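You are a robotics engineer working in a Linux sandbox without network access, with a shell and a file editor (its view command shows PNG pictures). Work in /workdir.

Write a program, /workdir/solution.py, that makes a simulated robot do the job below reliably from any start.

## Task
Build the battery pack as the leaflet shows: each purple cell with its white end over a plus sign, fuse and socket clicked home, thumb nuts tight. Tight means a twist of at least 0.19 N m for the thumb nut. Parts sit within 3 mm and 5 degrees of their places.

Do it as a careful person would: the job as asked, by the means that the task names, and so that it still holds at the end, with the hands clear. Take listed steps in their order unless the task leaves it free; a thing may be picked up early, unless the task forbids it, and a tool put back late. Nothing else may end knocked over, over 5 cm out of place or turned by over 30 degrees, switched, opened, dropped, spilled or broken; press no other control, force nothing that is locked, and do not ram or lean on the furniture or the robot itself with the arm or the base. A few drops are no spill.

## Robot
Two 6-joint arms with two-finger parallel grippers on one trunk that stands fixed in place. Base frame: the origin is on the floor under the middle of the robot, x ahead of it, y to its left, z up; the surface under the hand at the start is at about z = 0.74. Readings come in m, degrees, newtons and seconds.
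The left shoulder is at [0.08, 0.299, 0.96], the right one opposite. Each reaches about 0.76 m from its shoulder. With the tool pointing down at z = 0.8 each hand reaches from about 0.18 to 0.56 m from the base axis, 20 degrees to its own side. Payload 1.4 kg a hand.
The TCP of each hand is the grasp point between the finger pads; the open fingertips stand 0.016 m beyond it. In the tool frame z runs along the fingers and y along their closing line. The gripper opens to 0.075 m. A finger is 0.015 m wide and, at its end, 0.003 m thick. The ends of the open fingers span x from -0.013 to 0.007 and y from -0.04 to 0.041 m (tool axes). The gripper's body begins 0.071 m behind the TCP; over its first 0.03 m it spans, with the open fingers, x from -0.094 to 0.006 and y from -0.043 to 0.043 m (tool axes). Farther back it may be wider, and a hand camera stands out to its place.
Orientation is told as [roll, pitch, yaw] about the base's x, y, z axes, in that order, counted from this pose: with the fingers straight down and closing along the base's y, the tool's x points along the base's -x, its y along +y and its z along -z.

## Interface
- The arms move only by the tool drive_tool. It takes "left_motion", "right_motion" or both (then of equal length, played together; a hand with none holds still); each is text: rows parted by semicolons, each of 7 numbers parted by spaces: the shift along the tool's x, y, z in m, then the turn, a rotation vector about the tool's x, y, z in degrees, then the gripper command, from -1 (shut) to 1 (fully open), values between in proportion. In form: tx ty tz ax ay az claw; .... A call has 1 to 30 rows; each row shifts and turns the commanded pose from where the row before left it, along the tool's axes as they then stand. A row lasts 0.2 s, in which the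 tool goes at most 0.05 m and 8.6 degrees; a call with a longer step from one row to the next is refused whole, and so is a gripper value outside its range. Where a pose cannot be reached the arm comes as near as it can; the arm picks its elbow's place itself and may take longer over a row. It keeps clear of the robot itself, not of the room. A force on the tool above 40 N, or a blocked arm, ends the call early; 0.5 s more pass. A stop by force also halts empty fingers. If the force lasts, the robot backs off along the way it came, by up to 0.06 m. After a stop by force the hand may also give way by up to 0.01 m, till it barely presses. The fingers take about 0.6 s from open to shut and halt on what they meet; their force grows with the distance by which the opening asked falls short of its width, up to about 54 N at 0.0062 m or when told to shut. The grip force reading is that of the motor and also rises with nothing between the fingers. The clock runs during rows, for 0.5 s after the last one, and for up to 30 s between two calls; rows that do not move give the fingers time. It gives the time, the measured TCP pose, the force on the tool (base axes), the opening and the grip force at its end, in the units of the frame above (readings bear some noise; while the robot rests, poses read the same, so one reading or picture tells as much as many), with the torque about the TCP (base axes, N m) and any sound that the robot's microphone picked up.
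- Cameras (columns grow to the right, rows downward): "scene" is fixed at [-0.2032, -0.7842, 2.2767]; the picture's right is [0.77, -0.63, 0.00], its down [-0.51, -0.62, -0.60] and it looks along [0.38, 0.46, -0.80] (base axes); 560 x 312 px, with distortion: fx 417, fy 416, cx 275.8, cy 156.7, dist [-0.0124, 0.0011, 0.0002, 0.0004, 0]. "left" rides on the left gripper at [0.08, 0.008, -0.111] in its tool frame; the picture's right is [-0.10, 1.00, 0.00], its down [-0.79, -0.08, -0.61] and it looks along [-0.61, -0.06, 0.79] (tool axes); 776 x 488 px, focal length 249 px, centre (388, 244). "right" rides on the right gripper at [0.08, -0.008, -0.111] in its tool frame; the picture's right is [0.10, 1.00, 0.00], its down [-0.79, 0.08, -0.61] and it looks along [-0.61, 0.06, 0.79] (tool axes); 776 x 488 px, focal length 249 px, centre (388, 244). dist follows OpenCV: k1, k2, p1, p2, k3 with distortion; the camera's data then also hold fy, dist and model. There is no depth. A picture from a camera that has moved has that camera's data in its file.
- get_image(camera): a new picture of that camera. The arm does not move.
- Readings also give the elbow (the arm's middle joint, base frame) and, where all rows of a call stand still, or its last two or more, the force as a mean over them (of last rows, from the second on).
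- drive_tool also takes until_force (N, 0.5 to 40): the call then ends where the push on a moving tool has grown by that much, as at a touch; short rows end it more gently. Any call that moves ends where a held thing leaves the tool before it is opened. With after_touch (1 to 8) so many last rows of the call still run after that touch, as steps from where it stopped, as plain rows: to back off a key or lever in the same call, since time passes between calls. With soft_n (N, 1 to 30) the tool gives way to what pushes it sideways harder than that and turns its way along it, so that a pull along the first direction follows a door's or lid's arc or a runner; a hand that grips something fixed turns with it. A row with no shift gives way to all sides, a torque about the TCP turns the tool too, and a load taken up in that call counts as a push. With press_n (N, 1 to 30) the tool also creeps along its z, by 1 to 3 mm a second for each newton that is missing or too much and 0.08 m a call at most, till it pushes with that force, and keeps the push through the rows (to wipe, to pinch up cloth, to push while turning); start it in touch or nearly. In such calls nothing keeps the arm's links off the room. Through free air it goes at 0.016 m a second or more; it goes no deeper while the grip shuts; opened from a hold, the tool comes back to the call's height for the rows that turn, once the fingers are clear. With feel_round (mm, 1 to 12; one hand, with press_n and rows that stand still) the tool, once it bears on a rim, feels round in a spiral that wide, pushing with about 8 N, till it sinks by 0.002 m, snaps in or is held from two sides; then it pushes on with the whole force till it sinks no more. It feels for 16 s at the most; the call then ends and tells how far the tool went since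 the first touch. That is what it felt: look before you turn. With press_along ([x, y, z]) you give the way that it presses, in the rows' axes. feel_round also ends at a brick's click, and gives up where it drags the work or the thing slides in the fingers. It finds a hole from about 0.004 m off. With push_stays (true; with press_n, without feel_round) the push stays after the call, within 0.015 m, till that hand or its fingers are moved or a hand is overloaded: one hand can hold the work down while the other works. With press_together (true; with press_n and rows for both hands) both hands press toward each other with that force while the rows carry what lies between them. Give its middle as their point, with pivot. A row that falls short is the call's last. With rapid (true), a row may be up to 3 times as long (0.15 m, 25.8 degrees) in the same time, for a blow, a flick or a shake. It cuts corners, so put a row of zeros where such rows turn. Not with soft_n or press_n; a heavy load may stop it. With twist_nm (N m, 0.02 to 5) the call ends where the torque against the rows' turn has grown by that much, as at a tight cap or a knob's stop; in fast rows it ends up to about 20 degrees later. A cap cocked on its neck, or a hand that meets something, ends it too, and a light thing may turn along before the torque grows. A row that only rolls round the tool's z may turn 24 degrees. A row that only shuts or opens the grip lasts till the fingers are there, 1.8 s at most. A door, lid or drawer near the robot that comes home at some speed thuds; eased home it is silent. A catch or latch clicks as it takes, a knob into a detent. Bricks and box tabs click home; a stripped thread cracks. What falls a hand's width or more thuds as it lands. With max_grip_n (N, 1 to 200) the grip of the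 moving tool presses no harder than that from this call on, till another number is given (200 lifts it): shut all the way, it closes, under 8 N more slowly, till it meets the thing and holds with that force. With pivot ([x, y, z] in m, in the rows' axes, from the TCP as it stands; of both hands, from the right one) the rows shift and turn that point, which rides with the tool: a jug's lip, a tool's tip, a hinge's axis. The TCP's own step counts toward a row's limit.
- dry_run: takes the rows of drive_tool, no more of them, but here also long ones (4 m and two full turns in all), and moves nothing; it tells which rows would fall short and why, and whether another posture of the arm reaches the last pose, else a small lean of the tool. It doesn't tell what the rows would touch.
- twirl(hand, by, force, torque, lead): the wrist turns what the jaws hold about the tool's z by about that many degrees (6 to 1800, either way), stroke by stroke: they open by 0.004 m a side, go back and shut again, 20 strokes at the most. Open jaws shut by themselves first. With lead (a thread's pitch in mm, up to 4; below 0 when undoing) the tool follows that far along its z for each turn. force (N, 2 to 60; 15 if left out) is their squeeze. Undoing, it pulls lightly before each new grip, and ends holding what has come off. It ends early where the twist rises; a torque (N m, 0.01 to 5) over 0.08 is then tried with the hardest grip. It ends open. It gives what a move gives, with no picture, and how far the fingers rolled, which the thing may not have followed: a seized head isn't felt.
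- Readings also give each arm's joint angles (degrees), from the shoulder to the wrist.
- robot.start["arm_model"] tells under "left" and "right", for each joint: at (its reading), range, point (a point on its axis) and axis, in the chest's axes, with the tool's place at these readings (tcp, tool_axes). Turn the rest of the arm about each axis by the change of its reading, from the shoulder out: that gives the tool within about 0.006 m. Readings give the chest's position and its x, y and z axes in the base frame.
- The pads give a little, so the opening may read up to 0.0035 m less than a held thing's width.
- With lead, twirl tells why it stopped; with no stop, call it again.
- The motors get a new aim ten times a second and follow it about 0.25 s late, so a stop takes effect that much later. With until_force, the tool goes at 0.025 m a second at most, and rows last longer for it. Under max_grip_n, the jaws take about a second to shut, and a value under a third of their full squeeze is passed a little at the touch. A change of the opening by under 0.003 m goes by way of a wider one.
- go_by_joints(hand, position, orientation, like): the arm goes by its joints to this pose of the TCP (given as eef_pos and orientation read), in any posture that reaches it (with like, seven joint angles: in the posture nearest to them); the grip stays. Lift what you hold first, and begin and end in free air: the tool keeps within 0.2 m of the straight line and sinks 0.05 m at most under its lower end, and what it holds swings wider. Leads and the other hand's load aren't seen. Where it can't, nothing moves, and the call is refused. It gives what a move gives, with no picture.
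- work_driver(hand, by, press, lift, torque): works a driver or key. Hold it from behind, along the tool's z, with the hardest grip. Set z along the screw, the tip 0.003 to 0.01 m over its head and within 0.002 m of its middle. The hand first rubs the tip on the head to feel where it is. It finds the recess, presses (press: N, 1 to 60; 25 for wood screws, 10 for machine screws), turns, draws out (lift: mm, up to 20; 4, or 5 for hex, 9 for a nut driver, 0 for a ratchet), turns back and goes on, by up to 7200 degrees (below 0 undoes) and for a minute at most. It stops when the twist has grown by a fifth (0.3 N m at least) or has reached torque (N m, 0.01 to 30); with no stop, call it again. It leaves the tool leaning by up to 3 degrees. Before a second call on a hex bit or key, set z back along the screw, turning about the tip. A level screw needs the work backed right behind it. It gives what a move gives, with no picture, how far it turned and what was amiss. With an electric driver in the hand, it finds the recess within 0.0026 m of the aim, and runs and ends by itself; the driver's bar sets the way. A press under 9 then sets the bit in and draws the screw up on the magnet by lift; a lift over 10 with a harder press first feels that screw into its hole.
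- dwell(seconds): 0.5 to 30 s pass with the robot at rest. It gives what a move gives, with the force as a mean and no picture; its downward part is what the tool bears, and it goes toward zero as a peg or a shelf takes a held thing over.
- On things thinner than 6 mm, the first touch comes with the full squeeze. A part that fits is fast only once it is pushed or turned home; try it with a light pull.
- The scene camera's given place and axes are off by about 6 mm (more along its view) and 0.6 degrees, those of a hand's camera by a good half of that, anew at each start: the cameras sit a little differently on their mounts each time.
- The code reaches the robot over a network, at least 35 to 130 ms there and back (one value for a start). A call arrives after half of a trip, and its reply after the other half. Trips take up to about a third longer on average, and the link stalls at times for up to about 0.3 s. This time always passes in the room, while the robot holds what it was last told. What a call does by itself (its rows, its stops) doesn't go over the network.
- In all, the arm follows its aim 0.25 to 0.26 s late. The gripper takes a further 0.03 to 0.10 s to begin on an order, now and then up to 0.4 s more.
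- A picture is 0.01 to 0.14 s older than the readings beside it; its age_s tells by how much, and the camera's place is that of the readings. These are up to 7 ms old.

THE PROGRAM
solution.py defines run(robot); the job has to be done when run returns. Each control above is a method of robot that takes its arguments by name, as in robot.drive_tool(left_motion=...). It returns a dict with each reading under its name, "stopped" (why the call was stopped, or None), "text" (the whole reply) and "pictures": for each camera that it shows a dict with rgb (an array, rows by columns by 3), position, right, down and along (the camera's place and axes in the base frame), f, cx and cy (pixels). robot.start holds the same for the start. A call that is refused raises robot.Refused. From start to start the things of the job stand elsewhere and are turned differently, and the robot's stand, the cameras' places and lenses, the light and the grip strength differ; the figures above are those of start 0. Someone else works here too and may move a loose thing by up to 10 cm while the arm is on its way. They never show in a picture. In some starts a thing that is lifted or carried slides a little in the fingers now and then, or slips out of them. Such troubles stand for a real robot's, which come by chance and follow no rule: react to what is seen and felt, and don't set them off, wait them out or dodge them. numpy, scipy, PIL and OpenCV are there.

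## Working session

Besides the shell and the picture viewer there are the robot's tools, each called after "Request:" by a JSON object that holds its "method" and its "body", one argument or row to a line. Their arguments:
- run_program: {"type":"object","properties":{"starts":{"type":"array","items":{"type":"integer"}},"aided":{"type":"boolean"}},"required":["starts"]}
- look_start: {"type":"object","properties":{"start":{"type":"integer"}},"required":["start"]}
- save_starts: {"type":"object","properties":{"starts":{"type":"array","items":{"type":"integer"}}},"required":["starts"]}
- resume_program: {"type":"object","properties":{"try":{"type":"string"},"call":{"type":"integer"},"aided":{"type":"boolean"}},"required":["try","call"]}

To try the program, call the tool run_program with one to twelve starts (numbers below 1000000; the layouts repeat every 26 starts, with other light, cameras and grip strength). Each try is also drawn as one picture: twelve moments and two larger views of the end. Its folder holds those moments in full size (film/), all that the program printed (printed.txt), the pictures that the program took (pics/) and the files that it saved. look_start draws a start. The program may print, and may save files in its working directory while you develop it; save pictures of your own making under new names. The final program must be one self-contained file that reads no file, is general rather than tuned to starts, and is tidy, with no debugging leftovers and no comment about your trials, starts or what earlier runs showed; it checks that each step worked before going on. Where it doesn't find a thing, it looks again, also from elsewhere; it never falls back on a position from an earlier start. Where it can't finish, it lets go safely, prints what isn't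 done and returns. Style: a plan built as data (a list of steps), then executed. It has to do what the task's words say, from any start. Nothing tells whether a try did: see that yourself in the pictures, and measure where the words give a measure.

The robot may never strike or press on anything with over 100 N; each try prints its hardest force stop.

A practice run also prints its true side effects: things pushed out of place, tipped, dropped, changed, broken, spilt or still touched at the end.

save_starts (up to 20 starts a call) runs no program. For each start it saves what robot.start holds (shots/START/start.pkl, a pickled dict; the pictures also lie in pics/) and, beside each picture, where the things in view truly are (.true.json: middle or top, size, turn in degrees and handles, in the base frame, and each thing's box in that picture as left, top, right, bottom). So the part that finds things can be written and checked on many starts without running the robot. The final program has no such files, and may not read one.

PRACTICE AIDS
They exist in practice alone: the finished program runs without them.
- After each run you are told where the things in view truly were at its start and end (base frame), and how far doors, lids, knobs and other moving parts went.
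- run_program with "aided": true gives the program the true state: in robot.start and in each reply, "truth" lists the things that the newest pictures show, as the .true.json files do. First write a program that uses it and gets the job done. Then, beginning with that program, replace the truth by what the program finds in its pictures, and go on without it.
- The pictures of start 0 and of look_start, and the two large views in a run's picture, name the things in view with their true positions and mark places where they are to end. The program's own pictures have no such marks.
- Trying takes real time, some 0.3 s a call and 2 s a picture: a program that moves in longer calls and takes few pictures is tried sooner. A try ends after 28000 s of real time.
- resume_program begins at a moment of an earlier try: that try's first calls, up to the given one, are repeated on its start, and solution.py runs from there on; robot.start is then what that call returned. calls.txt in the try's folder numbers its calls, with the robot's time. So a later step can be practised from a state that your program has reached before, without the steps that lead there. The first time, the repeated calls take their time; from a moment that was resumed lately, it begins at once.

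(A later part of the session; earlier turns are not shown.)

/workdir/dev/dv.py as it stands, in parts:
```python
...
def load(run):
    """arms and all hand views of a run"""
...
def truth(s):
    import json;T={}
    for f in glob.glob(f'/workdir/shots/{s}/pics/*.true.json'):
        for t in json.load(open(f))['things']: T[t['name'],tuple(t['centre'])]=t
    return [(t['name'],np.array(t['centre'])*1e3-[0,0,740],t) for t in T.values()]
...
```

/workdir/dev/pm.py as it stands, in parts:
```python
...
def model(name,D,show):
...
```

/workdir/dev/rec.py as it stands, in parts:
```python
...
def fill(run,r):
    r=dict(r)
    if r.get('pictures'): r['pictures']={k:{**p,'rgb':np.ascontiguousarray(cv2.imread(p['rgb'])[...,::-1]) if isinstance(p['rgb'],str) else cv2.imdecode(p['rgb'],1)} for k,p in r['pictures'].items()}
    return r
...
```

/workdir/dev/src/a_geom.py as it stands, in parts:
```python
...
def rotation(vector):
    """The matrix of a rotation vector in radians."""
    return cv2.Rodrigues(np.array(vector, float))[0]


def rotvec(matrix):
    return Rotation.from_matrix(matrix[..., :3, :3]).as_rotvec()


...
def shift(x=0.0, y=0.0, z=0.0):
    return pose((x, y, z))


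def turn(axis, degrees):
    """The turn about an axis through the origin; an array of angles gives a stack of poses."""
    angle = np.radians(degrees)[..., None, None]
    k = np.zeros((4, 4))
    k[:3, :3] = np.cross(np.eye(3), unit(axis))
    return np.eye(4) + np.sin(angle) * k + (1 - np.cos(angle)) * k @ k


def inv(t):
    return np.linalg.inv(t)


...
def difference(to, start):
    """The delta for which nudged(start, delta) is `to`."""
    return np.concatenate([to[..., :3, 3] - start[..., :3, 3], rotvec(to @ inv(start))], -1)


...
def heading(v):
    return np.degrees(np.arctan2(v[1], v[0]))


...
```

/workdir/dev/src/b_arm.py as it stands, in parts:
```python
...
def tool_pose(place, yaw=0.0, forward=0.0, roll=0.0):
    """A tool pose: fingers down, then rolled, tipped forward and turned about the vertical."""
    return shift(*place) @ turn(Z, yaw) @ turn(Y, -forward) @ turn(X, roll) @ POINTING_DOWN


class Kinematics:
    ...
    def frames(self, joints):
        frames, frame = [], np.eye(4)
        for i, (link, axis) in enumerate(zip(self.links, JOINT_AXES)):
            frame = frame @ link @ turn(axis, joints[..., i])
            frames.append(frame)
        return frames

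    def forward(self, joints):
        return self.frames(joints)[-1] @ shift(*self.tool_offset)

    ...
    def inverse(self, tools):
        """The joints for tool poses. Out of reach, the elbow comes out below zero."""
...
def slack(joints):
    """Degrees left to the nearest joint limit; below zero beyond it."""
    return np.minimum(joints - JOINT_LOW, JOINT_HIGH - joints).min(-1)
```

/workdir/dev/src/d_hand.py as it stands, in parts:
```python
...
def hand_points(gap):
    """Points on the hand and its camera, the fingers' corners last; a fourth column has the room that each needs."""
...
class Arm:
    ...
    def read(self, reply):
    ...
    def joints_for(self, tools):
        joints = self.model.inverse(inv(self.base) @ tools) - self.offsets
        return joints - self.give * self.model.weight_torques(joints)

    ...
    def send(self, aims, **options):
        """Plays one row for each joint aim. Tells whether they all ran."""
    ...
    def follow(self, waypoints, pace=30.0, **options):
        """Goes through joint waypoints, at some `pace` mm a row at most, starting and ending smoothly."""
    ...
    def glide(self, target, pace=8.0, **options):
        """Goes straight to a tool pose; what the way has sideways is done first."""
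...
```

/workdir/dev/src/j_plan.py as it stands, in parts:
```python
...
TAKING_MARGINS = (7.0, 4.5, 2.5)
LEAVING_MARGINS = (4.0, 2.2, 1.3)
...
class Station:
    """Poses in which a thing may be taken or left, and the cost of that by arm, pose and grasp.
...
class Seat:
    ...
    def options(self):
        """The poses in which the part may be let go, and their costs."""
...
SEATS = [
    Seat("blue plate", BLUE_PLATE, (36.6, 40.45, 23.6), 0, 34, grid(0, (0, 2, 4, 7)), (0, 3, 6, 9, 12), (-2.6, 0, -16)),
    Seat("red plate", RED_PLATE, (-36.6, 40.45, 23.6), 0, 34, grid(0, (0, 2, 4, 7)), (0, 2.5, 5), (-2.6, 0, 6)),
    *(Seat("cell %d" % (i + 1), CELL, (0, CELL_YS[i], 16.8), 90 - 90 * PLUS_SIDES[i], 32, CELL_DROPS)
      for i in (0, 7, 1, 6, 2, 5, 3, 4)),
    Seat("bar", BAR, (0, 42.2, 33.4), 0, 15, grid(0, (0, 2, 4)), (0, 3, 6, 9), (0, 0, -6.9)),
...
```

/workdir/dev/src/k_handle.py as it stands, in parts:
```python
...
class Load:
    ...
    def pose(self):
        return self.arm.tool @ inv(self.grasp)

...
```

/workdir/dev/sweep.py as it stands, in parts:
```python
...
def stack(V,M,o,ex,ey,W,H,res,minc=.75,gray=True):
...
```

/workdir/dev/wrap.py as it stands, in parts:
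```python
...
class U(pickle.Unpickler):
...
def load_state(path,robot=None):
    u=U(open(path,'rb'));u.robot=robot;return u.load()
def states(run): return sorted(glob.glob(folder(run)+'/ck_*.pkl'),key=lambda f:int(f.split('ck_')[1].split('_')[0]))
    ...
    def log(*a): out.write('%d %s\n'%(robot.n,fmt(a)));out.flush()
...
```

Request:
{"method": "run_program", "body": {
  "starts": [7]
}}

```text
start 7: the program ran to its end; ended at 55 s after 80 calls; force stops 0; side effects: none; picture: runs/019_start7/film.png
truly, at the start (base frame, m): battery cell middle [0.408, 0.227, 0.753], turned 89.0 degrees; battery cell middle [0.382, 0.186, 0.753], turned -92.0 degrees; battery cell middle [0.38, 0.144, 0.753], turned -92.0 degrees; battery cell middle [0.379, 0.102, 0.753], turned -92.0 degrees; battery cell middle [0.214, 0.241, 0.749], turned -167.0 degrees; battery cell middle [0.302, 0.188, 0.753], turned -92.0 degrees; battery cell middle [0.3, 0.146, 0.753], turned -92.0 degrees; battery cell middle [0.299, 0.104, 0.753], turned -92.0 degrees; contact plate middle [0.493, 0.174, 0.761], turned -100.0 degrees; contact plate middle [0.537, 0.167, 0.761], turned -100.0 degrees; control board middle [0.575, -0.526, 0.75], turned 125.0 degrees; hold-down bar middle [0.274, -0.416, 0.747], turned 81.0 degrees; pack lid middle [0.332, -0.112, 0.759], turned -90.0 degrees; fuse middle [0.475, -0.486, 0.75], turned 95.0 degrees; output socket middle [0.61, -0.609, 0.756], turned -57.0 degrees; thumb nut middle [0.44, -0.316, 0.748], turned 19.0 degrees
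truly, at the end (base frame, m): battery cell middle [0.408, 0.227, 0.753], turned 89.0 degrees; battery cell middle [0.382, 0.186, 0.753], turned -92.0 degrees; battery cell middle [0.38, 0.144, 0.753], turned -92.0 degrees; battery cell middle [0.379, 0.102, 0.753], turned -92.0 degrees; battery cell middle [0.214, 0.241, 0.749], turned -167.0 degrees; battery cell middle [0.302, 0.188, 0.753], turned -92.0 degrees; battery cell middle [0.3, 0.146, 0.753], turned -92.0 degrees; battery cell middle [0.299, 0.104, 0.753], turned -92.0 degrees; contact plate middle [0.493, 0.174, 0.761], turned -100.0 degrees; contact plate middle [0.537, 0.167, 0.761], turned -100.0 degrees; control board middle [0.575, -0.526, 0.75], turned 125.0 degrees; hold-down bar middle [0.274, -0.416, 0.747], turned 81.0 degrees; pack lid middle [0.332, -0.112, 0.759], turned -90.0 degrees; fuse middle [0.475, -0.486, 0.75], turned 95.0 degrees; output socket middle [0.61, -0.609, 0.756], turned -57.0 degrees; thumb nut middle [0.44, -0.316, 0.748], turned 19.0 degrees
```

```bash
cd /workdir/runs/019_start7; grep -v '^left_\|^right_\|^chest\|^clock\|joints allow' out.txt | grep -v "every row\|all rows\|reach.*all" | cut -c1-230 | awk '/body|^A|^B|^g/ || NR<3'
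```

```text
56 250 0 [200. -93.] [ 56.  27. 115.  38.   0.   0.] right hand would fall short: row 2, 3 (row 2: the arm would meet the robot's body; short by 0.076 m and 0.0 degrees; no clear posture reaches the last pose from here; it does wi
56 250 -90 [200. -93.] [ 46.  21. 126.  33.   0.  80.] right hand would fall short: row 2, 3 (row 2: the arm would meet the robot's body; short by 0.02 m and 0.0 degrees; no clear posture reaches the last pose from here; it does w
56 250 90 [200. -93.] [ 66.  21. 126.  33.  -0. -80.] right hand would fall short: row 2, 3 (row 2: the arm would meet the robot's body; short by 0.062 m and 0.0 degrees; no clear posture reaches the last pose from here)
56 330 90 [245. -26.] [ 64.  33. 105.  42.  -0. -82.] right hand would fall short: row 2, 3 (row 2: the arm would meet the robot's body; short by 0.019 m and 0.0 degrees; no clear posture reaches the last pose from here; it does w
60 250 0 [185. -83.] [ 60.  27. 115.  38.   0.   0.] right hand would fall short: row 2, 3 (row 2: the arm would meet the robot's body; short by 0.078 m and 0.0 degrees; no clear posture reaches the last pose from here)
63 250 0 [173. -77.] [ 63.  27. 115.  38.   0.   0.] right hand would fall short: row 2, 3 (row 2: the arm would meet the robot's body; short by 0.077 m and 0.0 degrees; no clear posture reaches the last pose from here)
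63 250 -90 [173. -77.] [ 53.  21. 126.  33.   0.  80.] right hand would fall short: row 2, 3 (row 2: the arm would meet the robot's body; short by 0.077 m and 0.0 degrees; no clear posture reaches the last pose from here)
63 250 90 [173. -77.] [ 73.  21. 126.  33.  -0. -80.] right hand would fall short: row 2, 3 (row 2: the arm would meet the robot's body; short by 0.075 m and 0.0 degrees; no clear posture reaches the last pose from here)
63 330 0 [210.  -6.] [63. 39. 93. 48.  0.  0.] right hand would fall short: row 2, 3 (row 2: the arm would meet the robot's body; short by 0.036 m and 0.0 degrees; no clear posture reaches the last pose from here; it does with the
63 330 90 [210.  -6.] [ 71.  33. 105.  42.  -0. -82.] right hand would fall short: row 2, 3 (row 2: the arm would meet the robot's body; short by 0.048 m and 0.0 degrees; no clear posture reaches the last pose from here)
63 410 90 [246.  65.] [ 69.  46.  81.  54.  -0. -84.] right hand would fall short: row 2, 3 (row 2: the arm would meet the robot's body; short by 0.017 m and 0.0 degrees; no clear posture reaches the last pose from here; it does w
66 250 0 [162. -72.] [ 66.  27. 115.  38.   0.   0.] right hand would fall short: row 2, 3 (row 2: the arm would meet the robot's body; short by 0.077 m and 0.0 degrees; no clear posture reaches the last pose from here)
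66 330 0 [194.   2.] [66. 39. 93. 48.  0.  0.] right hand would fall short: row 2, 3 (row 2: the arm would meet the robot's body; short by 0.077 m and 0.0 degrees; no clear posture reaches the last pose from here)
70 250 0 [146. -65.] [ 70.  27. 115.  38.   0.   0.] right hand would fall short: row 2, 3 (row 2: the arm would meet the robot's body; short by 0.077 m and 0.0 degrees; no clear posture reaches the last pose from here)
70 330 0 [173.  10.] [70. 39. 93. 48.  0.  0.] right hand would fall short: row 2, 3 (row 2: the arm would meet the robot's body; short by 0.077 m and 0.0 degrees; no clear posture reaches the last pose from here)
70 410 0 [200.  85.] [70. 54. 65. 61.  0.  0.] right hand would fall short: row 2, 3 (row 2: the arm would meet the robot's body; short by 0.075 m and 0.0 degrees; no clear posture reaches the last pose from here; it does with the
70 490 0 [228. 161.] [70. 62. 48. 59.  0.  0.] right hand would fall short: row 2, 3 (row 2: the arm would meet the robot's body; short by 0.004 m and 0.0 degrees; no clear posture reaches the last pose from here; it does with the
75 250 0 [125. -58.] [ 75.  27. 115.  38.   0.   0.] right hand would fall short: row 2, 3 (row 2: the arm would meet the robot's body; short by 0.077 m and 0.0 degrees; no clear posture reaches the last pose from here)
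75 330 0 [145.  19.] [75. 39. 93. 48.  0.  0.] right hand would fall short: row 2, 3 (row 2: the arm would meet the robot's body; short by 0.077 m and 0.0 degrees; no clear posture reaches the last pose from here)
75 410 0 [166.  96.] [75. 54. 65. 61.  0.  0.] right hand would fall short: row 2, 3 (row 2: the arm would meet the robot's body; short by 0.075 m and 0.0 degrees; no clear posture reaches the last pose from here)
75 490 0 [187. 173.] [75. 62. 48. 59.  0.  0.] right hand would fall short: row 2, 3 (row 2: the arm would meet the robot's body; short by 0.075 m and 0.0 degrees; no clear posture reaches the last pose from here)
75 570 0 [208. 251.] [75. 61. 53. 34.  0.  0.] right hand would fall short: row 2, 3 (row 2: the arm would meet the robot's body; short by 0.057 m and 0.0 degrees; no clear posture reaches the last pose from here; it does with the
75 650 0 [228. 328.] [75. 68. 51.  8.  0.  0.] right hand would fall short: row 2, 3 (row 2: the arm would meet the robot's body; short by 0.038 m and 0.0 degrees; no clear posture reaches the last pose from here; it does with the
A [-2.5 -1.4  1.9  0.   0.5  0.5]
B [ 1.1 -1.6 -1.8 -0.3  0.2 -0.5]
A [-1.8 -1.   0.   0.   0.5  0.3]
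B [ 1.4 -1.6 -1.4 -0.6  0.1 -0.5]
g [ 0.1 -0.2 -0.4  0.1 -0.1 -0.1]
A [-1.9 -2.2  1.5  0.1  0.5  0.5]
B [-0.1 -1.3 -0.4 -0.5  0.2 -0.5]
g [ 0.3 -0.1 -0.3  0.1 -0.   0.1]
A [-2.5 -0.6  0.7  0.   0.5  0.5]
B [ 2.3 -1.8 -0.3 -0.3 -0.  -0.7]
g [ 0.3 -0.  -0.9  0.1 -0.   0. ]
A [-2.3 -1.   0.6 -0.2  0.4  0.6]
B [ 0.6 -1.1 -0.7 -0.6  0.1 -0.5]
```

```bash
cd /workdir/dev; cat > x1.py <<'E'
from wrap import *
from k_handle import *
def run(robot):
    a=Arm(robot,'right');R=np.random.default_rng(0);out=[]
    def rows(js):
        T=a.model.forward(np.vstack([a.aim,js]));return "; ".join(" ".join(f"{v:.6f}" for v in (*s[:3,3]/1000,*np.degrees(rotvec(s)),1)) for s in inv(T[:-1])@T[1:])
    l=Arm(robot,'left');l.follow(l.joints_for(tool_pose((230,470,230),40)));a.follow(a.joints_for(tool_pose((380,-200,150),20)))
    while len(out)<900:
        p=np.array([R.uniform(150,310),R.uniform(-480,280),R.choice([R.uniform(10,60),R.uniform(10,230)])])
        sw=heading(p-a.model.foot);T=shift(*p)@turn(Z,R.uniform(0,360))@turn(Y,R.uniform(0,45))
        T=T@turn(Z,sw+R.uniform(-110,110)-heading(T[:3,0]))@POINTING_DOWN;j=a.model.inverse(T)
        if slack(j)<2 or j[0]>76: continue
        out.append((T,j,robot.dry_run(right_motion=rows([j]))['text']))
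    pickle.dump((out,a.model),open('out.pkl','wb'))
E
```

```text
(no output)
```

Request:
{"method": "run_program", "body": {
  "starts": [7]
}}

```text
start 7: the program ran to its end; ended at 43 s after 902 calls; force stops 0; side effects: none; picture: runs/020_start7/film.png
truly, at the start (base frame, m): battery cell middle [0.408, 0.227, 0.753], turned 89.0 degrees; battery cell middle [0.382, 0.186, 0.753], turned -92.0 degrees; battery cell middle [0.38, 0.144, 0.753], turned -92.0 degrees; battery cell middle [0.379, 0.102, 0.753], turned -92.0 degrees; battery cell middle [0.214, 0.241, 0.749], turned -167.0 degrees; battery cell middle [0.302, 0.188, 0.753], turned -92.0 degrees; battery cell middle [0.3, 0.146, 0.753], turned -92.0 degrees; battery cell middle [0.299, 0.104, 0.753], turned -92.0 degrees; contact plate middle [0.493, 0.174, 0.761], turned -100.0 degrees; contact plate middle [0.537, 0.167, 0.761], turned -100.0 degrees; control board middle [0.575, -0.526, 0.75], turned 125.0 degrees; hold-down bar middle [0.274, -0.416, 0.747], turned 81.0 degrees; pack lid middle [0.332, -0.112, 0.759], turned -90.0 degrees; fuse middle [0.475, -0.486, 0.75], turned 95.0 degrees; output socket middle [0.61, -0.609, 0.756], turned -57.0 degrees; thumb nut middle [0.44, -0.316, 0.748], turned 19.0 degrees
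truly, at the end (base frame, m): battery cell middle [0.408, 0.227, 0.753], turned 89.0 degrees; battery cell middle [0.382, 0.186, 0.753], turned -92.0 degrees; battery cell middle [0.38, 0.144, 0.753], turned -92.0 degrees; battery cell middle [0.379, 0.102, 0.753], turned -92.0 degrees; battery cell middle [0.214, 0.241, 0.749], turned -167.0 degrees; battery cell middle [0.302, 0.188, 0.753], turned -92.0 degrees; battery cell middle [0.3, 0.146, 0.753], turned -92.0 degrees; battery cell middle [0.299, 0.104, 0.753], turned -92.0 degrees; contact plate middle [0.493, 0.174, 0.761], turned -100.0 degrees; contact plate middle [0.537, 0.167, 0.761], turned -100.0 degrees; control board middle [0.575, -0.526, 0.75], turned 125.0 degrees; hold-down bar middle [0.274, -0.416, 0.747], turned 81.0 degrees; pack lid middle [0.332, -0.112, 0.759], turned -90.0 degrees; fuse middle [0.475, -0.486, 0.75], turned 95.0 degrees; output socket middle [0.61, -0.609, 0.756], turned -57.0 degrees; thumb nut middle [0.44, -0.316, 0.748], turned 19.0 degrees
```

```bash
cd /workdir/dev; export OMP_NUM_THREADS=1 OPENBLAS_NUM_THREADS=1; cat > y1.py <<'E'
from wrap import *
from k_handle import *
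import re,collections
out,m=pickle.load(open('/workdir/runs/020_start7/out.pkl','rb'))
print(collections.Counter(re.sub(r'[-\d.]+','N',t)[:110] for _,_,t in out).most_common(6))
bad=np.array(['body' in t and 'no clear posture' in t for _,_,t in out]);some=np.array(['body' in t for _,_,t in out]);print(bad.sum(),some.sum())
T=np.array([o[0] for o in out]);J=np.array([o[1] for o in out])
hp=hand_points(75.)[:,:3];F=m.frames(J)
arm=np.concatenate([F[1][:,None,:3,3]+F[1][:,None,:3,2]*np.linspace(100,264,6)[:,None],F[2][:,None,:3,3]+F[2][:,None,:3,2]*np.linspace(0,252,8)[:,None],F[4][:,None,:3,3]],1)
W=hp@T[:,:3,:3].transpose(0,2,1)+T[:,None,:3,3]
from PIL import Image,ImageDraw
im=Image.new('RGB',(1500,760),'white');d=ImageDraw.Draw(im)
P=np.concatenate([W[~some].reshape(-1,3)]);A=arm[~some].reshape(-1,3)
print('free hand points: min x by z (rows) and y (cols)');ys=np.arange(-400,300,50);print('   ',ys)
for z in range(0,440,40): print(z,[int(P[(abs(P[:,2]-z-20)<20)&(abs(P[:,1]-y)<25),0].min(initial=999)) for y in ys])
print('arm')
for z in range(120,520,40): print(z,[int(A[(abs(A[:,2]-z-20)<20)&(abs(A[:,1]-y)<25),0].min(initial=999)) for y in ys])
best=[]
for x in range(110,180,5):
  for y in range(100,420,20):
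    for z in range(100,420,30):
      for ra in (0,30,45,60):
        def dist(Q): return np.linalg.norm(np.maximum(np.stack([Q[...,0]-x,abs(Q[...,1])-y,Q[...,2]-z],-1),0),axis=-1).min(1)
        if ra==0: h=dist(W[:,::3])<=0
        p=h|(dist(arm)<ra);best.append(((p&~bad).sum()+3*(~p&bad).sum(),(p&~bad).sum(),(~p&bad).sum(),x,y,z,ra))
print(sorted(best)[:8])
E
python y1.py
```

```text
[('every row is in reach', 570), ("right hand would fall short: row N (row N: the arm would meet the robot's body; short by N m and N degrees; no", 329), ("right hand would fall short: row N (row N: the arm would meet the robot's body; short by N m and N degrees; an", 1)]
329 330
free hand points: min x by z (rows) and y (cols)
    [-400 -350 -300 -250 -200 -150 -100  -50    0   50  100  150  200  250]
0 [155, 167, 166, 162, 162, 177, 165, 162, 168, 160, 173, 168, 184, 165]
40 [161, 166, 170, 164, 163, 167, 163, 162, 163, 158, 166, 167, 173, 175]
80 [156, 161, 142, 142, 151, 165, 104, 125, 82, 81, 132, 167, 180, 174]
120 [141, 111, 99, 118, 92, 82, 102, 91, 81, 81, 112, 87, 91, 163]
160 [117, 95, 97, 108, 100, 81, 86, 108, 104, 92, 77, 87, 91, 141]
200 [96, 113, 121, 108, 77, 92, 97, 63, 77, 87, 87, 100, 116, 132]
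240 [43, 114, 103, 69, 73, 74, 92, 78, 80, 83, 87, 89, 100, 118]
280 [24, 94, 90, 67, 74, 85, 108, 108, 90, 89, 81, 80, 111, 190]
320 [62, 94, 101, 116, 115, 91, 72, 118, 91, 95, 93, 104, 129, 230]
360 [24, 154, 148, 153, 116, 90, 115, 127, 122, 130, 122, 154, 210, 999]
400 [178, 242, 196, 174, 218, 230, 219, 254, 283, 131, 147, 279, 999, 999]
arm
120 [267, 310, 320, 417, 332, 309, 299, 248, 226, 337, 296, 999, 999, 999]
160 [243, 270, 267, 226, 244, 214, 221, 233, 215, 245, 218, 237, 210, 999]
200 [248, 239, 233, 233, 121, 165, 256, 226, 182, 207, 243, 228, 196, 999]
240 [239, 142, -7, 135, 90, 99, 120, 177, 187, 164, 179, 189, 200, 999]
280 [99, 78, -92, 12, 80, 107, 115, 124, 142, 159, 162, 173, 271, 999]
320 [107, -68, -149, -3, 50, 102, 132, 151, 152, 162, 171, 211, 999, 999]
360 [108, -117, -18, -19, -31, 45, 141, 135, 141, 150, 159, 202, 999, 999]
400 [69, -74, -34, -50, -51, 42, 106, 119, 133, 146, 192, 203, 999, 999]
440 [17, -51, -44, -19, 13, 99, 111, 122, 140, 150, 999, 999, 999, 999]
480 [999, 76, 38, 68, 999, 999, 999, 999, 999, 999, 999, 999, 999, 999]
[(135, 30, 35, 165, 400, 130, 0), (135, 30, 35, 165, 400, 130, 30), (135, 30, 35, 165, 400, 130, 45), (135, 30, 35, 165, 400, 130, 60), (144, 18, 42, 160, 400, 130, 0), (144, 18, 42, 160, 400, 130, 30), (144, 18, 42, 160, 400, 130, 45), (144, 18, 42, 160, 400, 130, 60)]
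```

```bash
cd /workdir/dev; export OMP_NUM_THREADS=1 OPENBLAS_NUM_THREADS=1; sed -i '/^print(.free/,$d' y1.py; cat >> y1.py <<'E'
def run(x,z,x2):
    p=(np.maximum(W[...,0]-x,np.minimum(W[...,2]-z,W[...,0]-x2))<0).any(1);return p
for x,z,x2 in ((165,130,70),(165,130,90),(170,130,100),(172,140,100),(172,140,115),(172,150,125)):
    p=run(x,z,x2);print(x,z,x2,(p&~bad).sum(),(~p&bad).sum())
p=run(170,135,90)
for i in np.flatnonzero(~p&bad): k=W[i,:,0].argmin();print(T[i,:3,3].round(),J[i].round(),W[i,k].round(),re.findall(r'short by ([\d.]+)',out[i][2]))
E
python y1.py
```

```text
[('every row is in reach', 570), ("right hand would fall short: row N (row N: the arm would meet the robot's body; short by N m and N degrees; no", 329), ("right hand would fall short: row N (row N: the arm would meet the robot's body; short by N m and N degrees; an", 1)]
329 330
165 130 70 75 8
165 130 90 89 4
170 130 100 124 1
172 140 100 149 1
172 140 115 166 0
172 150 125 195 0
[ 213. -383.  146.] [-15. -48. 145.  51.  22.  33.] [ 104. -268.  190.] ['0.019']
[ 202. -430.  131.] [-31. -20. 133.  50.  12.  -6.] [  92. -367.  234.] ['0.032']
[ 193. -282.  113.] [ 10. -11. 131.  62.   1.  -2.] [  99. -280.  220.] ['0.031']
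```

```bash
cd /workdir/dev; export OMP_NUM_THREADS=1 OPENBLAS_NUM_THREADS=1; cat p1.py p3.py; cat > y2.py <<'E'
from wrap import *
from k_handle import *
w=load_state(states(sys.argv[1])[int(sys.argv[2])])
for seat in SEATS[:2]:
    seat.housing=w.housing;th=[t for t in w.scene.things if t.kind is seat.kind][0];print(th.place,heading(th.pose[:3,1]),seat.place)
    s=Station(w.scene,w.arms,th,[th.pose],[0],TAKING_MARGINS);t=Station(w.scene,w.arms,th,*seat.options(),LEAVING_MARGINS)
    G=s.grasps
    for a in (0,1):
        for nm,st in (('s',s),('t',t)):
            g=np.flatnonzero(np.isfinite(st.least[a]))
            print(w.arms[a].side,nm,len(g),st.least[a].min(),sorted({(int(np.sign(G.tools[i][0,1])),int(round(np.degrees(np.arctan2(G.tools[i][1,2],-G.tools[i][2,2]))))) for i in g}))
E
python y2.py 018_start1 2; python - <<'E'
from dv import truth
for s in range(13):
    T=truth(s)
    try: print(s,[(t['name'][:13],[round(x*1000) for x in t['middle'][:2]],t.get('turn')) for t in (T.values() if isinstance(T,dict) else T) if 'plate' in t['name'] or 'housing' in t['name']])
    except Exception as e: print(s,e,str(T)[:300]);break
E
```

```text
from wrap import *
from j_plan import *
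def L(*a): print(' '.join('%.1f'%x if isinstance(x,(float,np.floating)) else str(x) for x in a))
a_geom.HOOKS['log']=L
for run in sys.argv[1:]:
    w=load_state(states(run)[0]);sc=w.scene;done=[];print(run,w.housing.place)
    for seat in SEATS:
        seat.housing=w.housing
        if not [t for t in sc.things if t.kind is seat.kind and t not in done]: print(seat.name,'MISSING');continue
        if seat.kind is CELL and seat.name[-1] not in '1258':
            th=min([t for t in sc.things if t.kind is seat.kind and t not in done],key=lambda t:np.linalg.norm(t.place-seat.place));th.pose=seat.pose;done.append(th);continue
        th=min([t for t in sc.things if t.kind is seat.kind and t not in done],key=lambda t:np.linalg.norm(t.place-seat.place));t0=time.time();print(seat.name,th.place.round(),end='')
        try:
            for k in range(3):
                m=plan_move(sc,w.arms,th,seat)
                if m.spare is None: break
                th.pose=squared_up(th.kind,m.spare)
        except Trouble as e: print(e)
        th.pose=seat.pose;done.append(th)
        if time.time()-t0>4: print('   time',round(time.time()-t0))
from wrap import *
from j_plan import *
def why(sc,tool,gap,skip):
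    P=hand_points(gap);Wd=apply(tool,P[:,:3]);r=[((Wd[:,2]-sc.heights[sc.area.cells(Wd)])-P[:,3],'ground')]+[(t.distance(Wd)-P[:,3],t.kind.name) for t in sc.things if t not in skip]
    d,n=min(r,key=lambda x:x[0].min());return '%s %.1f at %s'%(n,d.min(),P[d.argmin(),:3].round())
def table(sc,w,th,poses,costs,margins,n=6):
    st=Station(sc,w.arms,th,poses,costs,margins);G=st.grasps
    kin=np.array([effort(a,st.poses[:,None]@G.tools) for a in w.arms]);print(' kin ok',np.isfinite(kin).sum(),'corner ok',np.isfinite(st.costs).sum())
    seen=set()
    for i in np.argsort((kin+G.costs+np.array(costs)[:,None]).ravel())[:np.isfinite(kin).sum()]:
        a,p,g=np.unravel_index(i,kin.shape);T=st.poses[p]@G.tools[g];tilt=round(np.degrees(np.arccos(-T[2,2]))/7.5);key=(G.widths[g],tilt,np.sign(T[1,2].round(1)))
        c=tightness(sc,T,G.widths[g],margins,[th])[0]
        if (key,np.isfinite(c)) in seen or (key,True) in seen: continue
        seen.add((key,bool(np.isfinite(c))));print('  arm',a,'w',G.widths[g],'z',T[:3,2].round(2),'x',T[2,0].round(2),'kin %.1f tight %.1f'%(kin[a,p,g],c),why(sc,T,G.widths[g]+2*margins[-1],[th]))
        if len(seen)>=n: break
if __name__=='__main__':
    w=load_state(states(sys.argv[1])[0]);sc=w.scene;name=sys.argv[2];done=[]
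    for seat in SEATS:
        seat.housing=w.housing;C=[t for t in sc.things if t.kind is seat.kind and t not in done]
        if not C: continue
        th=min(C,key=lambda t:np.linalg.norm(t.place-seat.place))
        if seat.name==name: break
        th.pose=seat.pose;done.append(th)
    print(th.pose.round(2)[:3].tolist());turns=[UPRIGHT] if th.kind.spin is None else th.kind.twins
    if 's' in sys.argv[3]: table(sc,w,th,th.pose@turns,np.zeros(len(turns)),TAKING_MARGINS,int(sys.argv[4]))
    if 't' in sys.argv[3]: table(sc,w,th,*seat.options(),LEAVING_MARGINS,int(sys.argv[4]))
[655.3 240.9  21.1] -108.42344385140288 [607.2  -1.7  25.6]
left s 0 inf []
left t 162 3.082462 [(-1, -45), (-1, -37), (-1, -30), (-1, -22), (-1, -15), (-1, -7), (-1, 23), (-1, 30), (-1, 38), (-1, 45), (-1, 53), (-1, 60), (1, -60), (1, -52), (1, -45), (1, -37), (1, -30), (1, -22), (1, 8), (1, 15), (1, 23), (1, 30), (1, 38), (1, 45)]
right s 0 inf []
right t 204 1.9079365 [(-1, -45), (-1, -37), (-1, -30), (-1, -22), (-1, -15), (-1, -7), (-1, 0), (-1, 23), (-1, 30), (-1, 38), (-1, 45), (-1, 53), (-1, 60), (1, -60), (1, -52), (1, -45), (1, -37), (1, -30), (1, -22), (1, 0), (1, 8), (1, 15), (1, 23), (1, 30), (1, 38), (1, 45)]
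[614.1 253.8  21.5] -108.52927474981765 [534.   -0.2  25.6]
left s 4 2.5099225 [(1, -60)]
left t 194 0.65 [(-1, -37), (-1, -30), (-1, -22), (-1, -15), (-1, -7), (-1, 8), (-1, 15), (-1, 23), (-1, 30), (-1, 38), (-1, 45), (-1, 53), (-1, 60), (1, -60), (1, -52), (1, -45), (1, -37), (1, -30), (1, -22), (1, -15), (1, -7), (1, 8), (1, 15), (1, 23), (1, 30), (1, 38)]
right s 0 inf []
right t 240 0.5140168 [(-1, -45), (-1, -37), (-1, -30), (-1, -22), (-1, -15), (-1, -7), (-1, 0), (-1, 8), (-1, 15), (-1, 23), (-1, 30), (-1, 38), (-1, 45), (-1, 53), (-1, 60), (1, -60), (1, -52), (1, -45), (1, -37), (1, -30), (1, -22), (1, -15), (1, -7), (1, 0), (1, 8), (1, 15), (1, 23), (1, 30), (1, 38), (1, 45)]
0 tuple indices must be integers or slices, not str [('battery cell', array([485., 399.,  13.]), {'name': 'battery cell', 'centre': [0.485, 0.399, 0.753], 'size': [0.018, 0.065, 0.018], 'yaw': -82.0, 'tilt': 0, 'foot_top_z': [0.744, 0.762]}), ('battery cell', array([491., 358.,  13.]), {'name': 'battery cell', 'centre': [0.491, 0.358, 0.753], 'size':
```

```bash
cd /workdir/dev; export OMP_NUM_THREADS=1 OPENBLAS_NUM_THREADS=1; python - <<'E'
from dv import truth
import numpy as np
for s in range(13):
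    T=truth(s)
    print(s,[(n[:13],p[:2].astype(int).tolist(),t['yaw'],int(np.hypot(p[0]-60,abs(p[1])-299))) for n,p,t in T if 'plate' in n or 'hous' in n])
E
```

```text
0 [('contact plate', [606, 310], -94.0, 546), ('contact plate', [650, 307], -94.0, 590)]
1 [('contact plate', [607, 261], -107.0, 548), ('contact plate', [649, 248], -107.0, 591)]
2 [('contact plate', [630, 309], -98.0, 570), ('contact plate', [673, 303], -98.0, 613)]
3 [('contact plate', [508, 275], -92.0, 448), ('contact plate', [552, 274], -92.0, 492)]
4 [('contact plate', [651, 167], -61.0, 605), ('contact plate', [690, 189], -61.0, 639)]
5 [('contact plate', [488, 329], -95.0, 429), ('contact plate', [532, 325], -95.0, 472)]
6 [('contact plate', [519, 361], -72.0, 463), ('contact plate', [561, 375], -72.0, 506)]
7 [('contact plate', [493, 174], -100.0, 450), ('contact plate', [537, 167], -100.0, 494)]
8 [('contact plate', [496, 102], -96.0, 478), ('contact plate', [540, 98], -96.0, 520)]
9 [('contact plate', [546, 211], -86.0, 493), ('contact plate', [590, 214], -86.0, 536)]
10 [('contact plate', [598, 241], -99.0, 541), ('contact plate', [642, 234], -99.0, 585)]
11 [('contact plate', [490, 217], -63.0, 437), ('contact plate', [530, 237], -63.0, 474)]
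12 [('contact plate', [446, 178], -104.0, 404), ('contact plate', [489, 167], -104.0, 448)]
```

```bash
cd /workdir/dev; grep -n "slack(\|JOINT_LOW\|STAND_X" src/*.py | cut -c1-170
```

```text
src/b_arm.py:6:JOINT_LOW = np.array([-110.0, -70, 11, -68, -80, -114])
src/b_arm.py:77:def slack(joints):
src/b_arm.py:79:    return np.minimum(joints - JOINT_LOW, JOINT_HIGH - joints).min(-1)
src/d_hand.py:129:        return self.follow(np.clip(joints, JOINT_LOW, JOINT_HIGH), pace, **options)
src/g_scene.py:5:STAND_X = 130.0
src/g_scene.py:6:WHOLE_BENCH = (STAND_X, -750), (800, 520)
src/g_scene.py:79:        room = np.minimum(world[..., 2], np.maximum(world[..., 0] - STAND_X, world[..., 2] - 250))
src/g_scene.py:100:        return np.clip(options[np.argmax(np.minimum(slack(options), 1))], JOINT_LOW, JOINT_HIGH)
src/g_scene.py:129:        good = np.flatnonzero(slack(joints) > 5)
src/i_survey.py:56:                if (slack(joints) > 6).any():
src/i_survey.py:58:                    self.go(arm, joints[(slack(joints) > 6).argmax()])
src/j_plan.py:49:    room = np.minimum(slack(joints), slack(arm.joints_for(shift(z=LIFT) @ tools)) + 4)
src/k_handle.py:129:        joints = np.clip(arm.joints_for(tool), JOINT_LOW, JOINT_HIGH)
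```

```bash
cd /workdir/dev; export OMP_NUM_THREADS=1 OPENBLAS_NUM_THREADS=1; cat > y3.py <<'E'
from wrap import *
from k_handle import *
import rec
L=rec.log(sys.argv[1]);st=rec.fill(sys.argv[1],L[0][2])
class R: start=st
A={s:Arm(R,s) for s in('left','right')};C={s:a.model.forward(a.joints) for s,a in A.items()}
np.set_printoptions(precision=2);D=[]
for n,(name,kw,r) in enumerate(L):
    if name!='drive_tool': continue
    for s,a in A.items():
        if s+'_motion' in kw:
            before=a.model.inverse(C[s]);jb=a.joints
            for row in kw[s+'_motion'].split(';'):
                v=np.array(row.split(),float);C[s]=C[s]@pose(v[:3]*1000,rotation(np.radians(v[3:6])))
            a.read(r);aim=a.model.inverse(C[s]);D.append((aim-before,aim-a.joints))
            if int(sys.argv[2])<=n<=int(sys.argv[3]): print(n,s[0],'cmd move',aim-before,'moved',a.joints-jb,'lag',aim-a.joints)
D=np.array(D)
for j in range(6):
    print('joint',j,end=': ')
    for lo,hi in((-99,-8),(-8,-3),(-3,-1),(-1,-.3),(-.3,.3),(.3,1),(1,3),(3,8),(8,99)):
        k=(D[:,0,j]>lo)&(D[:,0,j]<=hi);print('%5.2f±%.2f(%d)'%(D[k,1,j].mean(),D[k,1,j].std(),k.sum()) if k.any() else '-',end=' ')
    print()
E
python y3.py 018_start7 104 129
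```

```text
104 l cmd move [-0.02 -0.01 -3.89  3.6  -0.53 -1.  ] moved [-0.11  0.29 -3.97  2.8  -0.47 -0.88] lag [ 0.14  0.02 -0.24  0.55 -0.37 -0.49]
105 l cmd move [-0.03  0.11  3.43 -3.55 -0.01 -0.03] moved [ 0.09 -0.05  3.55 -2.65  0.01  0.01] lag [ 0.01  0.18 -0.36 -0.34 -0.39 -0.53]
106 l cmd move [ 0.   -0.23 -3.46  3.47 -0.05 -0.1 ] moved [-0.03  0.14 -4.39  3.18 -0.05 -0.04] lag [ 0.05 -0.19  0.56 -0.06 -0.4  -0.59]
107 l cmd move [-0.03  0.11  3.43 -3.55 -0.01 -0.03] moved [-0.07  0.1   3.15 -2.47 -0.04  0.01] lag [ 0.09 -0.18  0.84 -1.13 -0.36 -0.63]
108 l cmd move [ 0.08 -0.42 -2.48  2.9   0.02 -0.08] moved [ 0.13 -0.53 -0.73  1.05  0.08 -0.4 ] lag [ 0.04 -0.07 -0.91  0.71 -0.42 -0.31]
109 l cmd move [-0.03  0.11  3.43 -3.55 -0.01 -0.03] moved [-0.05  0.02  3.05 -2.73 -0.01 -0.17] lag [ 0.07  0.02 -0.52 -0.1  -0.42 -0.17]
110 l cmd move [ 0.02 -0.01 -4.33  4.25 -0.04  0.38] moved [ 0.05  0.08 -4.7   3.52 -0.09  0.02] lag [ 0.03 -0.07 -0.15  0.62 -0.37  0.19]
111 l cmd move [-0.03  0.11  3.43 -3.55 -0.01 -0.03] moved [-0.05  0.05  3.21 -2.43  0.   -0.03] lag [ 0.05 -0.01  0.07 -0.49 -0.38  0.2 ]
113 l cmd move [ 0.43 -1.18  0.68 -1.49  3.92 -1.22] moved [ 0.43 -0.36  0.21 -1.26  2.76 -0.48] lag [ 0.06 -0.83  0.54 -0.72  0.77 -0.55]
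114 l cmd move [-0.03  0.42  2.83 -3.26 -0.01 -0.03] moved [-0.07 -0.14  3.69 -3.69  0.01 -0.21] lag [ 0.1  -0.27 -0.31 -0.29  0.76 -0.37]
115 l cmd move [ 0.06 -0.63 -3.08  3.39  0.93 -0.35] moved [ 0.12 -0.4  -3.31  2.63  0.88 -0.09] lag [ 0.04 -0.5  -0.08  0.47  0.8  -0.64]
116 l cmd move [-0.03  0.42  2.83 -3.26 -0.01 -0.03] moved [-0.12  0.08  2.69 -2.22 -0.09 -0.17] lag [ 0.14 -0.16  0.06 -0.57  0.88 -0.5 ]
117 l cmd move [ 0.07 -0.37 -2.58  3.06  0.3  -0.15] moved [ 0.15 -0.   -3.08  2.28  0.7  -0.02] lag [ 0.06 -0.53  0.56  0.22  0.48 -0.63]
118 l cmd move [-0.03  0.42  2.83 -3.26 -0.01 -0.03] moved [ 0.1  -0.04  2.99 -2.23  0.05 -0.07] lag [-0.06 -0.08  0.4  -0.82  0.41 -0.59]
119 l cmd move [-0.13 -0.34 -2.51  3.02 -0.31 -0.08] moved [-0.2   0.14 -2.88  2.06 -0.03 -0.4 ] lag [ 0.02 -0.55  0.77  0.15  0.13 -0.26]
120 l cmd move [-0.03  0.42  2.83 -3.26 -0.01 -0.03] moved [-0.05  0.24  2.47 -2.04  0.01 -0.05] lag [ 0.04 -0.38  1.14 -1.07  0.11 -0.24]
122 l cmd move [-0.21  1.63 -8.53  9.95 -3.43  2.64] moved [-0.09  1.45 -7.81  8.34 -2.83  1.92] lag [-0.09 -0.2   0.41  0.53 -0.5   0.48]
123 l cmd move [-0.03 -0.08  3.78 -3.72 -0.01 -0.03] moved [-0.03  0.32  3.29 -2.   -0.03  0.15] lag [-0.09 -0.59  0.91 -1.19 -0.47  0.31]
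124 l cmd move [-0.06 -0.14 -3.84  3.57 -0.52  0.52] moved [-0.   -0.05 -4.59  2.99 -0.37  0.5 ] lag [-0.15 -0.69  1.66 -0.62 -0.62  0.32]
125 l cmd move [-0.03 -0.08  3.79 -3.72 -0.01 -0.03] moved [-0.11 -0.03  4.36 -2.98 -0.14 -0.03] lag [-0.07 -0.73  1.09 -1.36 -0.49  0.33]
126 l cmd move [ 0.02 -0.08 -3.65  3.56 -0.11  0.14] moved [ 0.01 -0.43 -2.27  1.67 -0.27  0.26] lag [-0.05 -0.38 -0.29  0.53 -0.34  0.2 ]
127 l cmd move [-0.03 -0.08  3.78 -3.72 -0.01 -0.03] moved [-0.08  0.01  3.44 -2.75 -0.12 -0.03] lag [-0.   -0.46  0.06 -0.44 -0.23  0.2 ]
128 l cmd move [ 0.09  0.26 -4.58  4.42  0.2  -0.04] moved [ 0.04  0.07 -5.1   3.74  0.05 -0.  ] lag [ 0.04 -0.27  0.57  0.25 -0.09  0.16]
129 l cmd move [-0.03 -0.08  3.78 -3.72 -0.01 -0.03] moved [ 0.02  0.18  3.22 -2.43 -0.04  0.  ] lag [-0.   -0.53  1.14 -1.05 -0.06  0.13]
joint 0:  0.02±0.20(27) -0.04±0.07(4)  0.00±0.00(1) -0.05±0.09(6)  0.10±0.11(240)  0.11±0.05(9)  0.09±0.10(3)  0.13±0.09(5)  0.13±0.14(22) 
joint 1: -0.36±0.32(27) -0.61±0.40(12) -0.63±0.31(42) -0.54±0.39(26) -0.26±0.55(69)  0.04±0.41(37)  0.15±0.54(66)  0.11±0.53(16)  0.17±0.44(25) 
joint 2: -0.07±0.75(35)  0.28±0.76(41) -0.01±0.62(48) -0.06±0.37(10)  0.21±1.03(19)  0.01±0.33(14)  0.34±0.72(77)  0.71±0.65(47)  0.10±0.42(29) 
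joint 3: -0.63±0.49(23) -0.73±0.96(67) -0.47±0.61(68) -0.29±0.37(8) -0.38±1.53(21)  0.22±0.09(6)  0.42±0.49(34)  0.54±0.57(63)  0.58±0.64(30) 
joint 4: -0.63±0.24(15) -0.42±0.18(18) -0.42±0.11(6) -0.31±0.50(16)  0.07±0.39(212)  0.39±0.42(18)  0.50±0.16(12)  0.60±0.10(6)  0.68±0.19(17) 
joint 5: -0.59±0.25(27) -0.38±0.09(5) -0.58±0.07(6) -0.28±0.32(15)  0.09±0.40(211)  0.41±0.22(18)  0.60±0.25(6)  0.54±0.01(2)  0.64±0.11(22) 
```

```bash
cd /workdir/dev; cat > x1.py <<'E'
from wrap import *
from k_handle import *
def run(robot):
    a=Arm(robot,'right');np.set_printoptions(precision=2)
    l=Arm(robot,'left');l.follow(l.joints_for(tool_pose((230,470,230),40)))
    for T in (tool_pose((470,-100,170),0,20),tool_pose((560,-60,170),0,35)):
        a.follow(a.joints_for(T))
        for name,pace,opt in (('plain8',8,{}),('force8',8,dict(until_force=22)),('plain3',3,{}),('plain1.5',1.5,{}),('force1.5',1.5,dict(until_force=22))):
            D=[]
            for k in range(9):
                a.glide(shift(z=16)@T,12);a.glide(T,pace,**opt);D.append(difference(a.tool,T)*[1,1,1,57,57,57])
            D=np.array(D)[1:];print(name,D.mean(0),D.std(0))
        D=[]
        for k in range(8): a.send([a.aim]*2);D.append(difference(a.tool,T)*[1,1,1,57,57,57])
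        print('still',np.mean(D,0),np.std(D,0))
E
```

```text
(no output)
```

Request:
{"method": "run_program", "body": {
  "starts": [7]
}}

```text
start 7: the program ran to its end; ended at 429 s after 199 calls; force stops 0; side effects: none; picture: runs/021_start7/film.png
truly, at the start (base frame, m): battery cell middle [0.408, 0.227, 0.753], turned 89.0 degrees; battery cell middle [0.382, 0.186, 0.753], turned -92.0 degrees; battery cell middle [0.38, 0.144, 0.753], turned -92.0 degrees; battery cell middle [0.379, 0.102, 0.753], turned -92.0 degrees; battery cell middle [0.214, 0.241, 0.749], turned -167.0 degrees; battery cell middle [0.302, 0.188, 0.753], turned -92.0 degrees; battery cell middle [0.3, 0.146, 0.753], turned -92.0 degrees; battery cell middle [0.299, 0.104, 0.753], turned -92.0 degrees; contact plate middle [0.493, 0.174, 0.761], turned -100.0 degrees; contact plate middle [0.537, 0.167, 0.761], turned -100.0 degrees; control board middle [0.575, -0.526, 0.75], turned 125.0 degrees; hold-down bar middle [0.274, -0.416, 0.747], turned 81.0 degrees; pack lid middle [0.332, -0.112, 0.759], turned -90.0 degrees; fuse middle [0.475, -0.486, 0.75], turned 95.0 degrees; output socket middle [0.61, -0.609, 0.756], turned -57.0 degrees; thumb nut middle [0.44, -0.316, 0.748], turned 19.0 degrees
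truly, at the end (base frame, m): battery cell middle [0.408, 0.227, 0.753], turned 89.0 degrees; battery cell middle [0.382, 0.186, 0.753], turned -92.0 degrees; battery cell middle [0.38, 0.144, 0.753], turned -92.0 degrees; battery cell middle [0.379, 0.102, 0.753], turned -92.0 degrees; battery cell middle [0.214, 0.241, 0.749], turned -167.0 degrees; battery cell middle [0.302, 0.188, 0.753], turned -92.0 degrees; battery cell middle [0.3, 0.146, 0.753], turned -92.0 degrees; battery cell middle [0.299, 0.104, 0.753], turned -92.0 degrees; contact plate middle [0.493, 0.174, 0.761], turned -100.0 degrees; contact plate middle [0.537, 0.167, 0.761], turned -100.0 degrees; control board middle [0.575, -0.526, 0.75], turned 125.0 degrees; hold-down bar middle [0.274, -0.416, 0.747], turned 81.0 degrees; pack lid middle [0.332, -0.112, 0.759], turned -90.0 degrees; fuse middle [0.475, -0.486, 0.75], turned 95.0 degrees; output socket middle [0.61, -0.609, 0.756], turned -57.0 degrees; thumb nut middle [0.44, -0.316, 0.748], turned 19.0 degrees
plain8 [-1.39 -0.58  1.32 -0.01  0.37  0.29] [0.53 0.36 0.77 0.04 0.08 0.06]
force8 [-0.33 -0.5   2.33  0.03  0.29  0.19] [0.55 0.31 0.82 0.06 0.07 0.05]
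plain3 [ 1.44 -0.39  2.94  0.04  0.23  0.1 ] [0.35 0.36 0.41 0.04 0.04 0.04]
plain1.5 [ 0.75 -0.57  1.62 -0.04  0.39  0.08] [0.55 0.26 0.69 0.04 0.07 0.03]
force1.5 [-0.92 -0.91  0.37 -0.07  0.46  0.08] [0.59 0.42 0.6  0.   0.03 0.05]
still [-1.66 -1.23  0.24 -0.07  0.45  0.08] [0.05 0.05 0.07 0.   0.   0.  ]
plain8 [-1.95  0.54  0.08  0.26  0.72 -0.05] [0.46 0.37 0.79 0.06 0.11 0.02]
force8 [-2.19  0.16 -0.77  0.15  0.74 -0.06] [0.4  0.29 0.5  0.04 0.08 0.03]
plain3 [-2.12  0.15 -1.31  0.09  0.72 -0.02] [0.4  0.32 1.05 0.05 0.07 0.04]
plain1.5 [-1.87  0.07 -0.39  0.05  0.62 -0.01] [0.43 0.35 0.93 0.05 0.08 0.05]
force1.5 [-1.98 -0.36  0.86 -0.03  0.68 -0.03] [0.42 0.57 0.83 0.05 0.13 0.04]
still [-1.99 -0.85  1.29 -0.12  0.79 -0.06] [0.07 0.13 0.22 0.03 0.   0.02]
```

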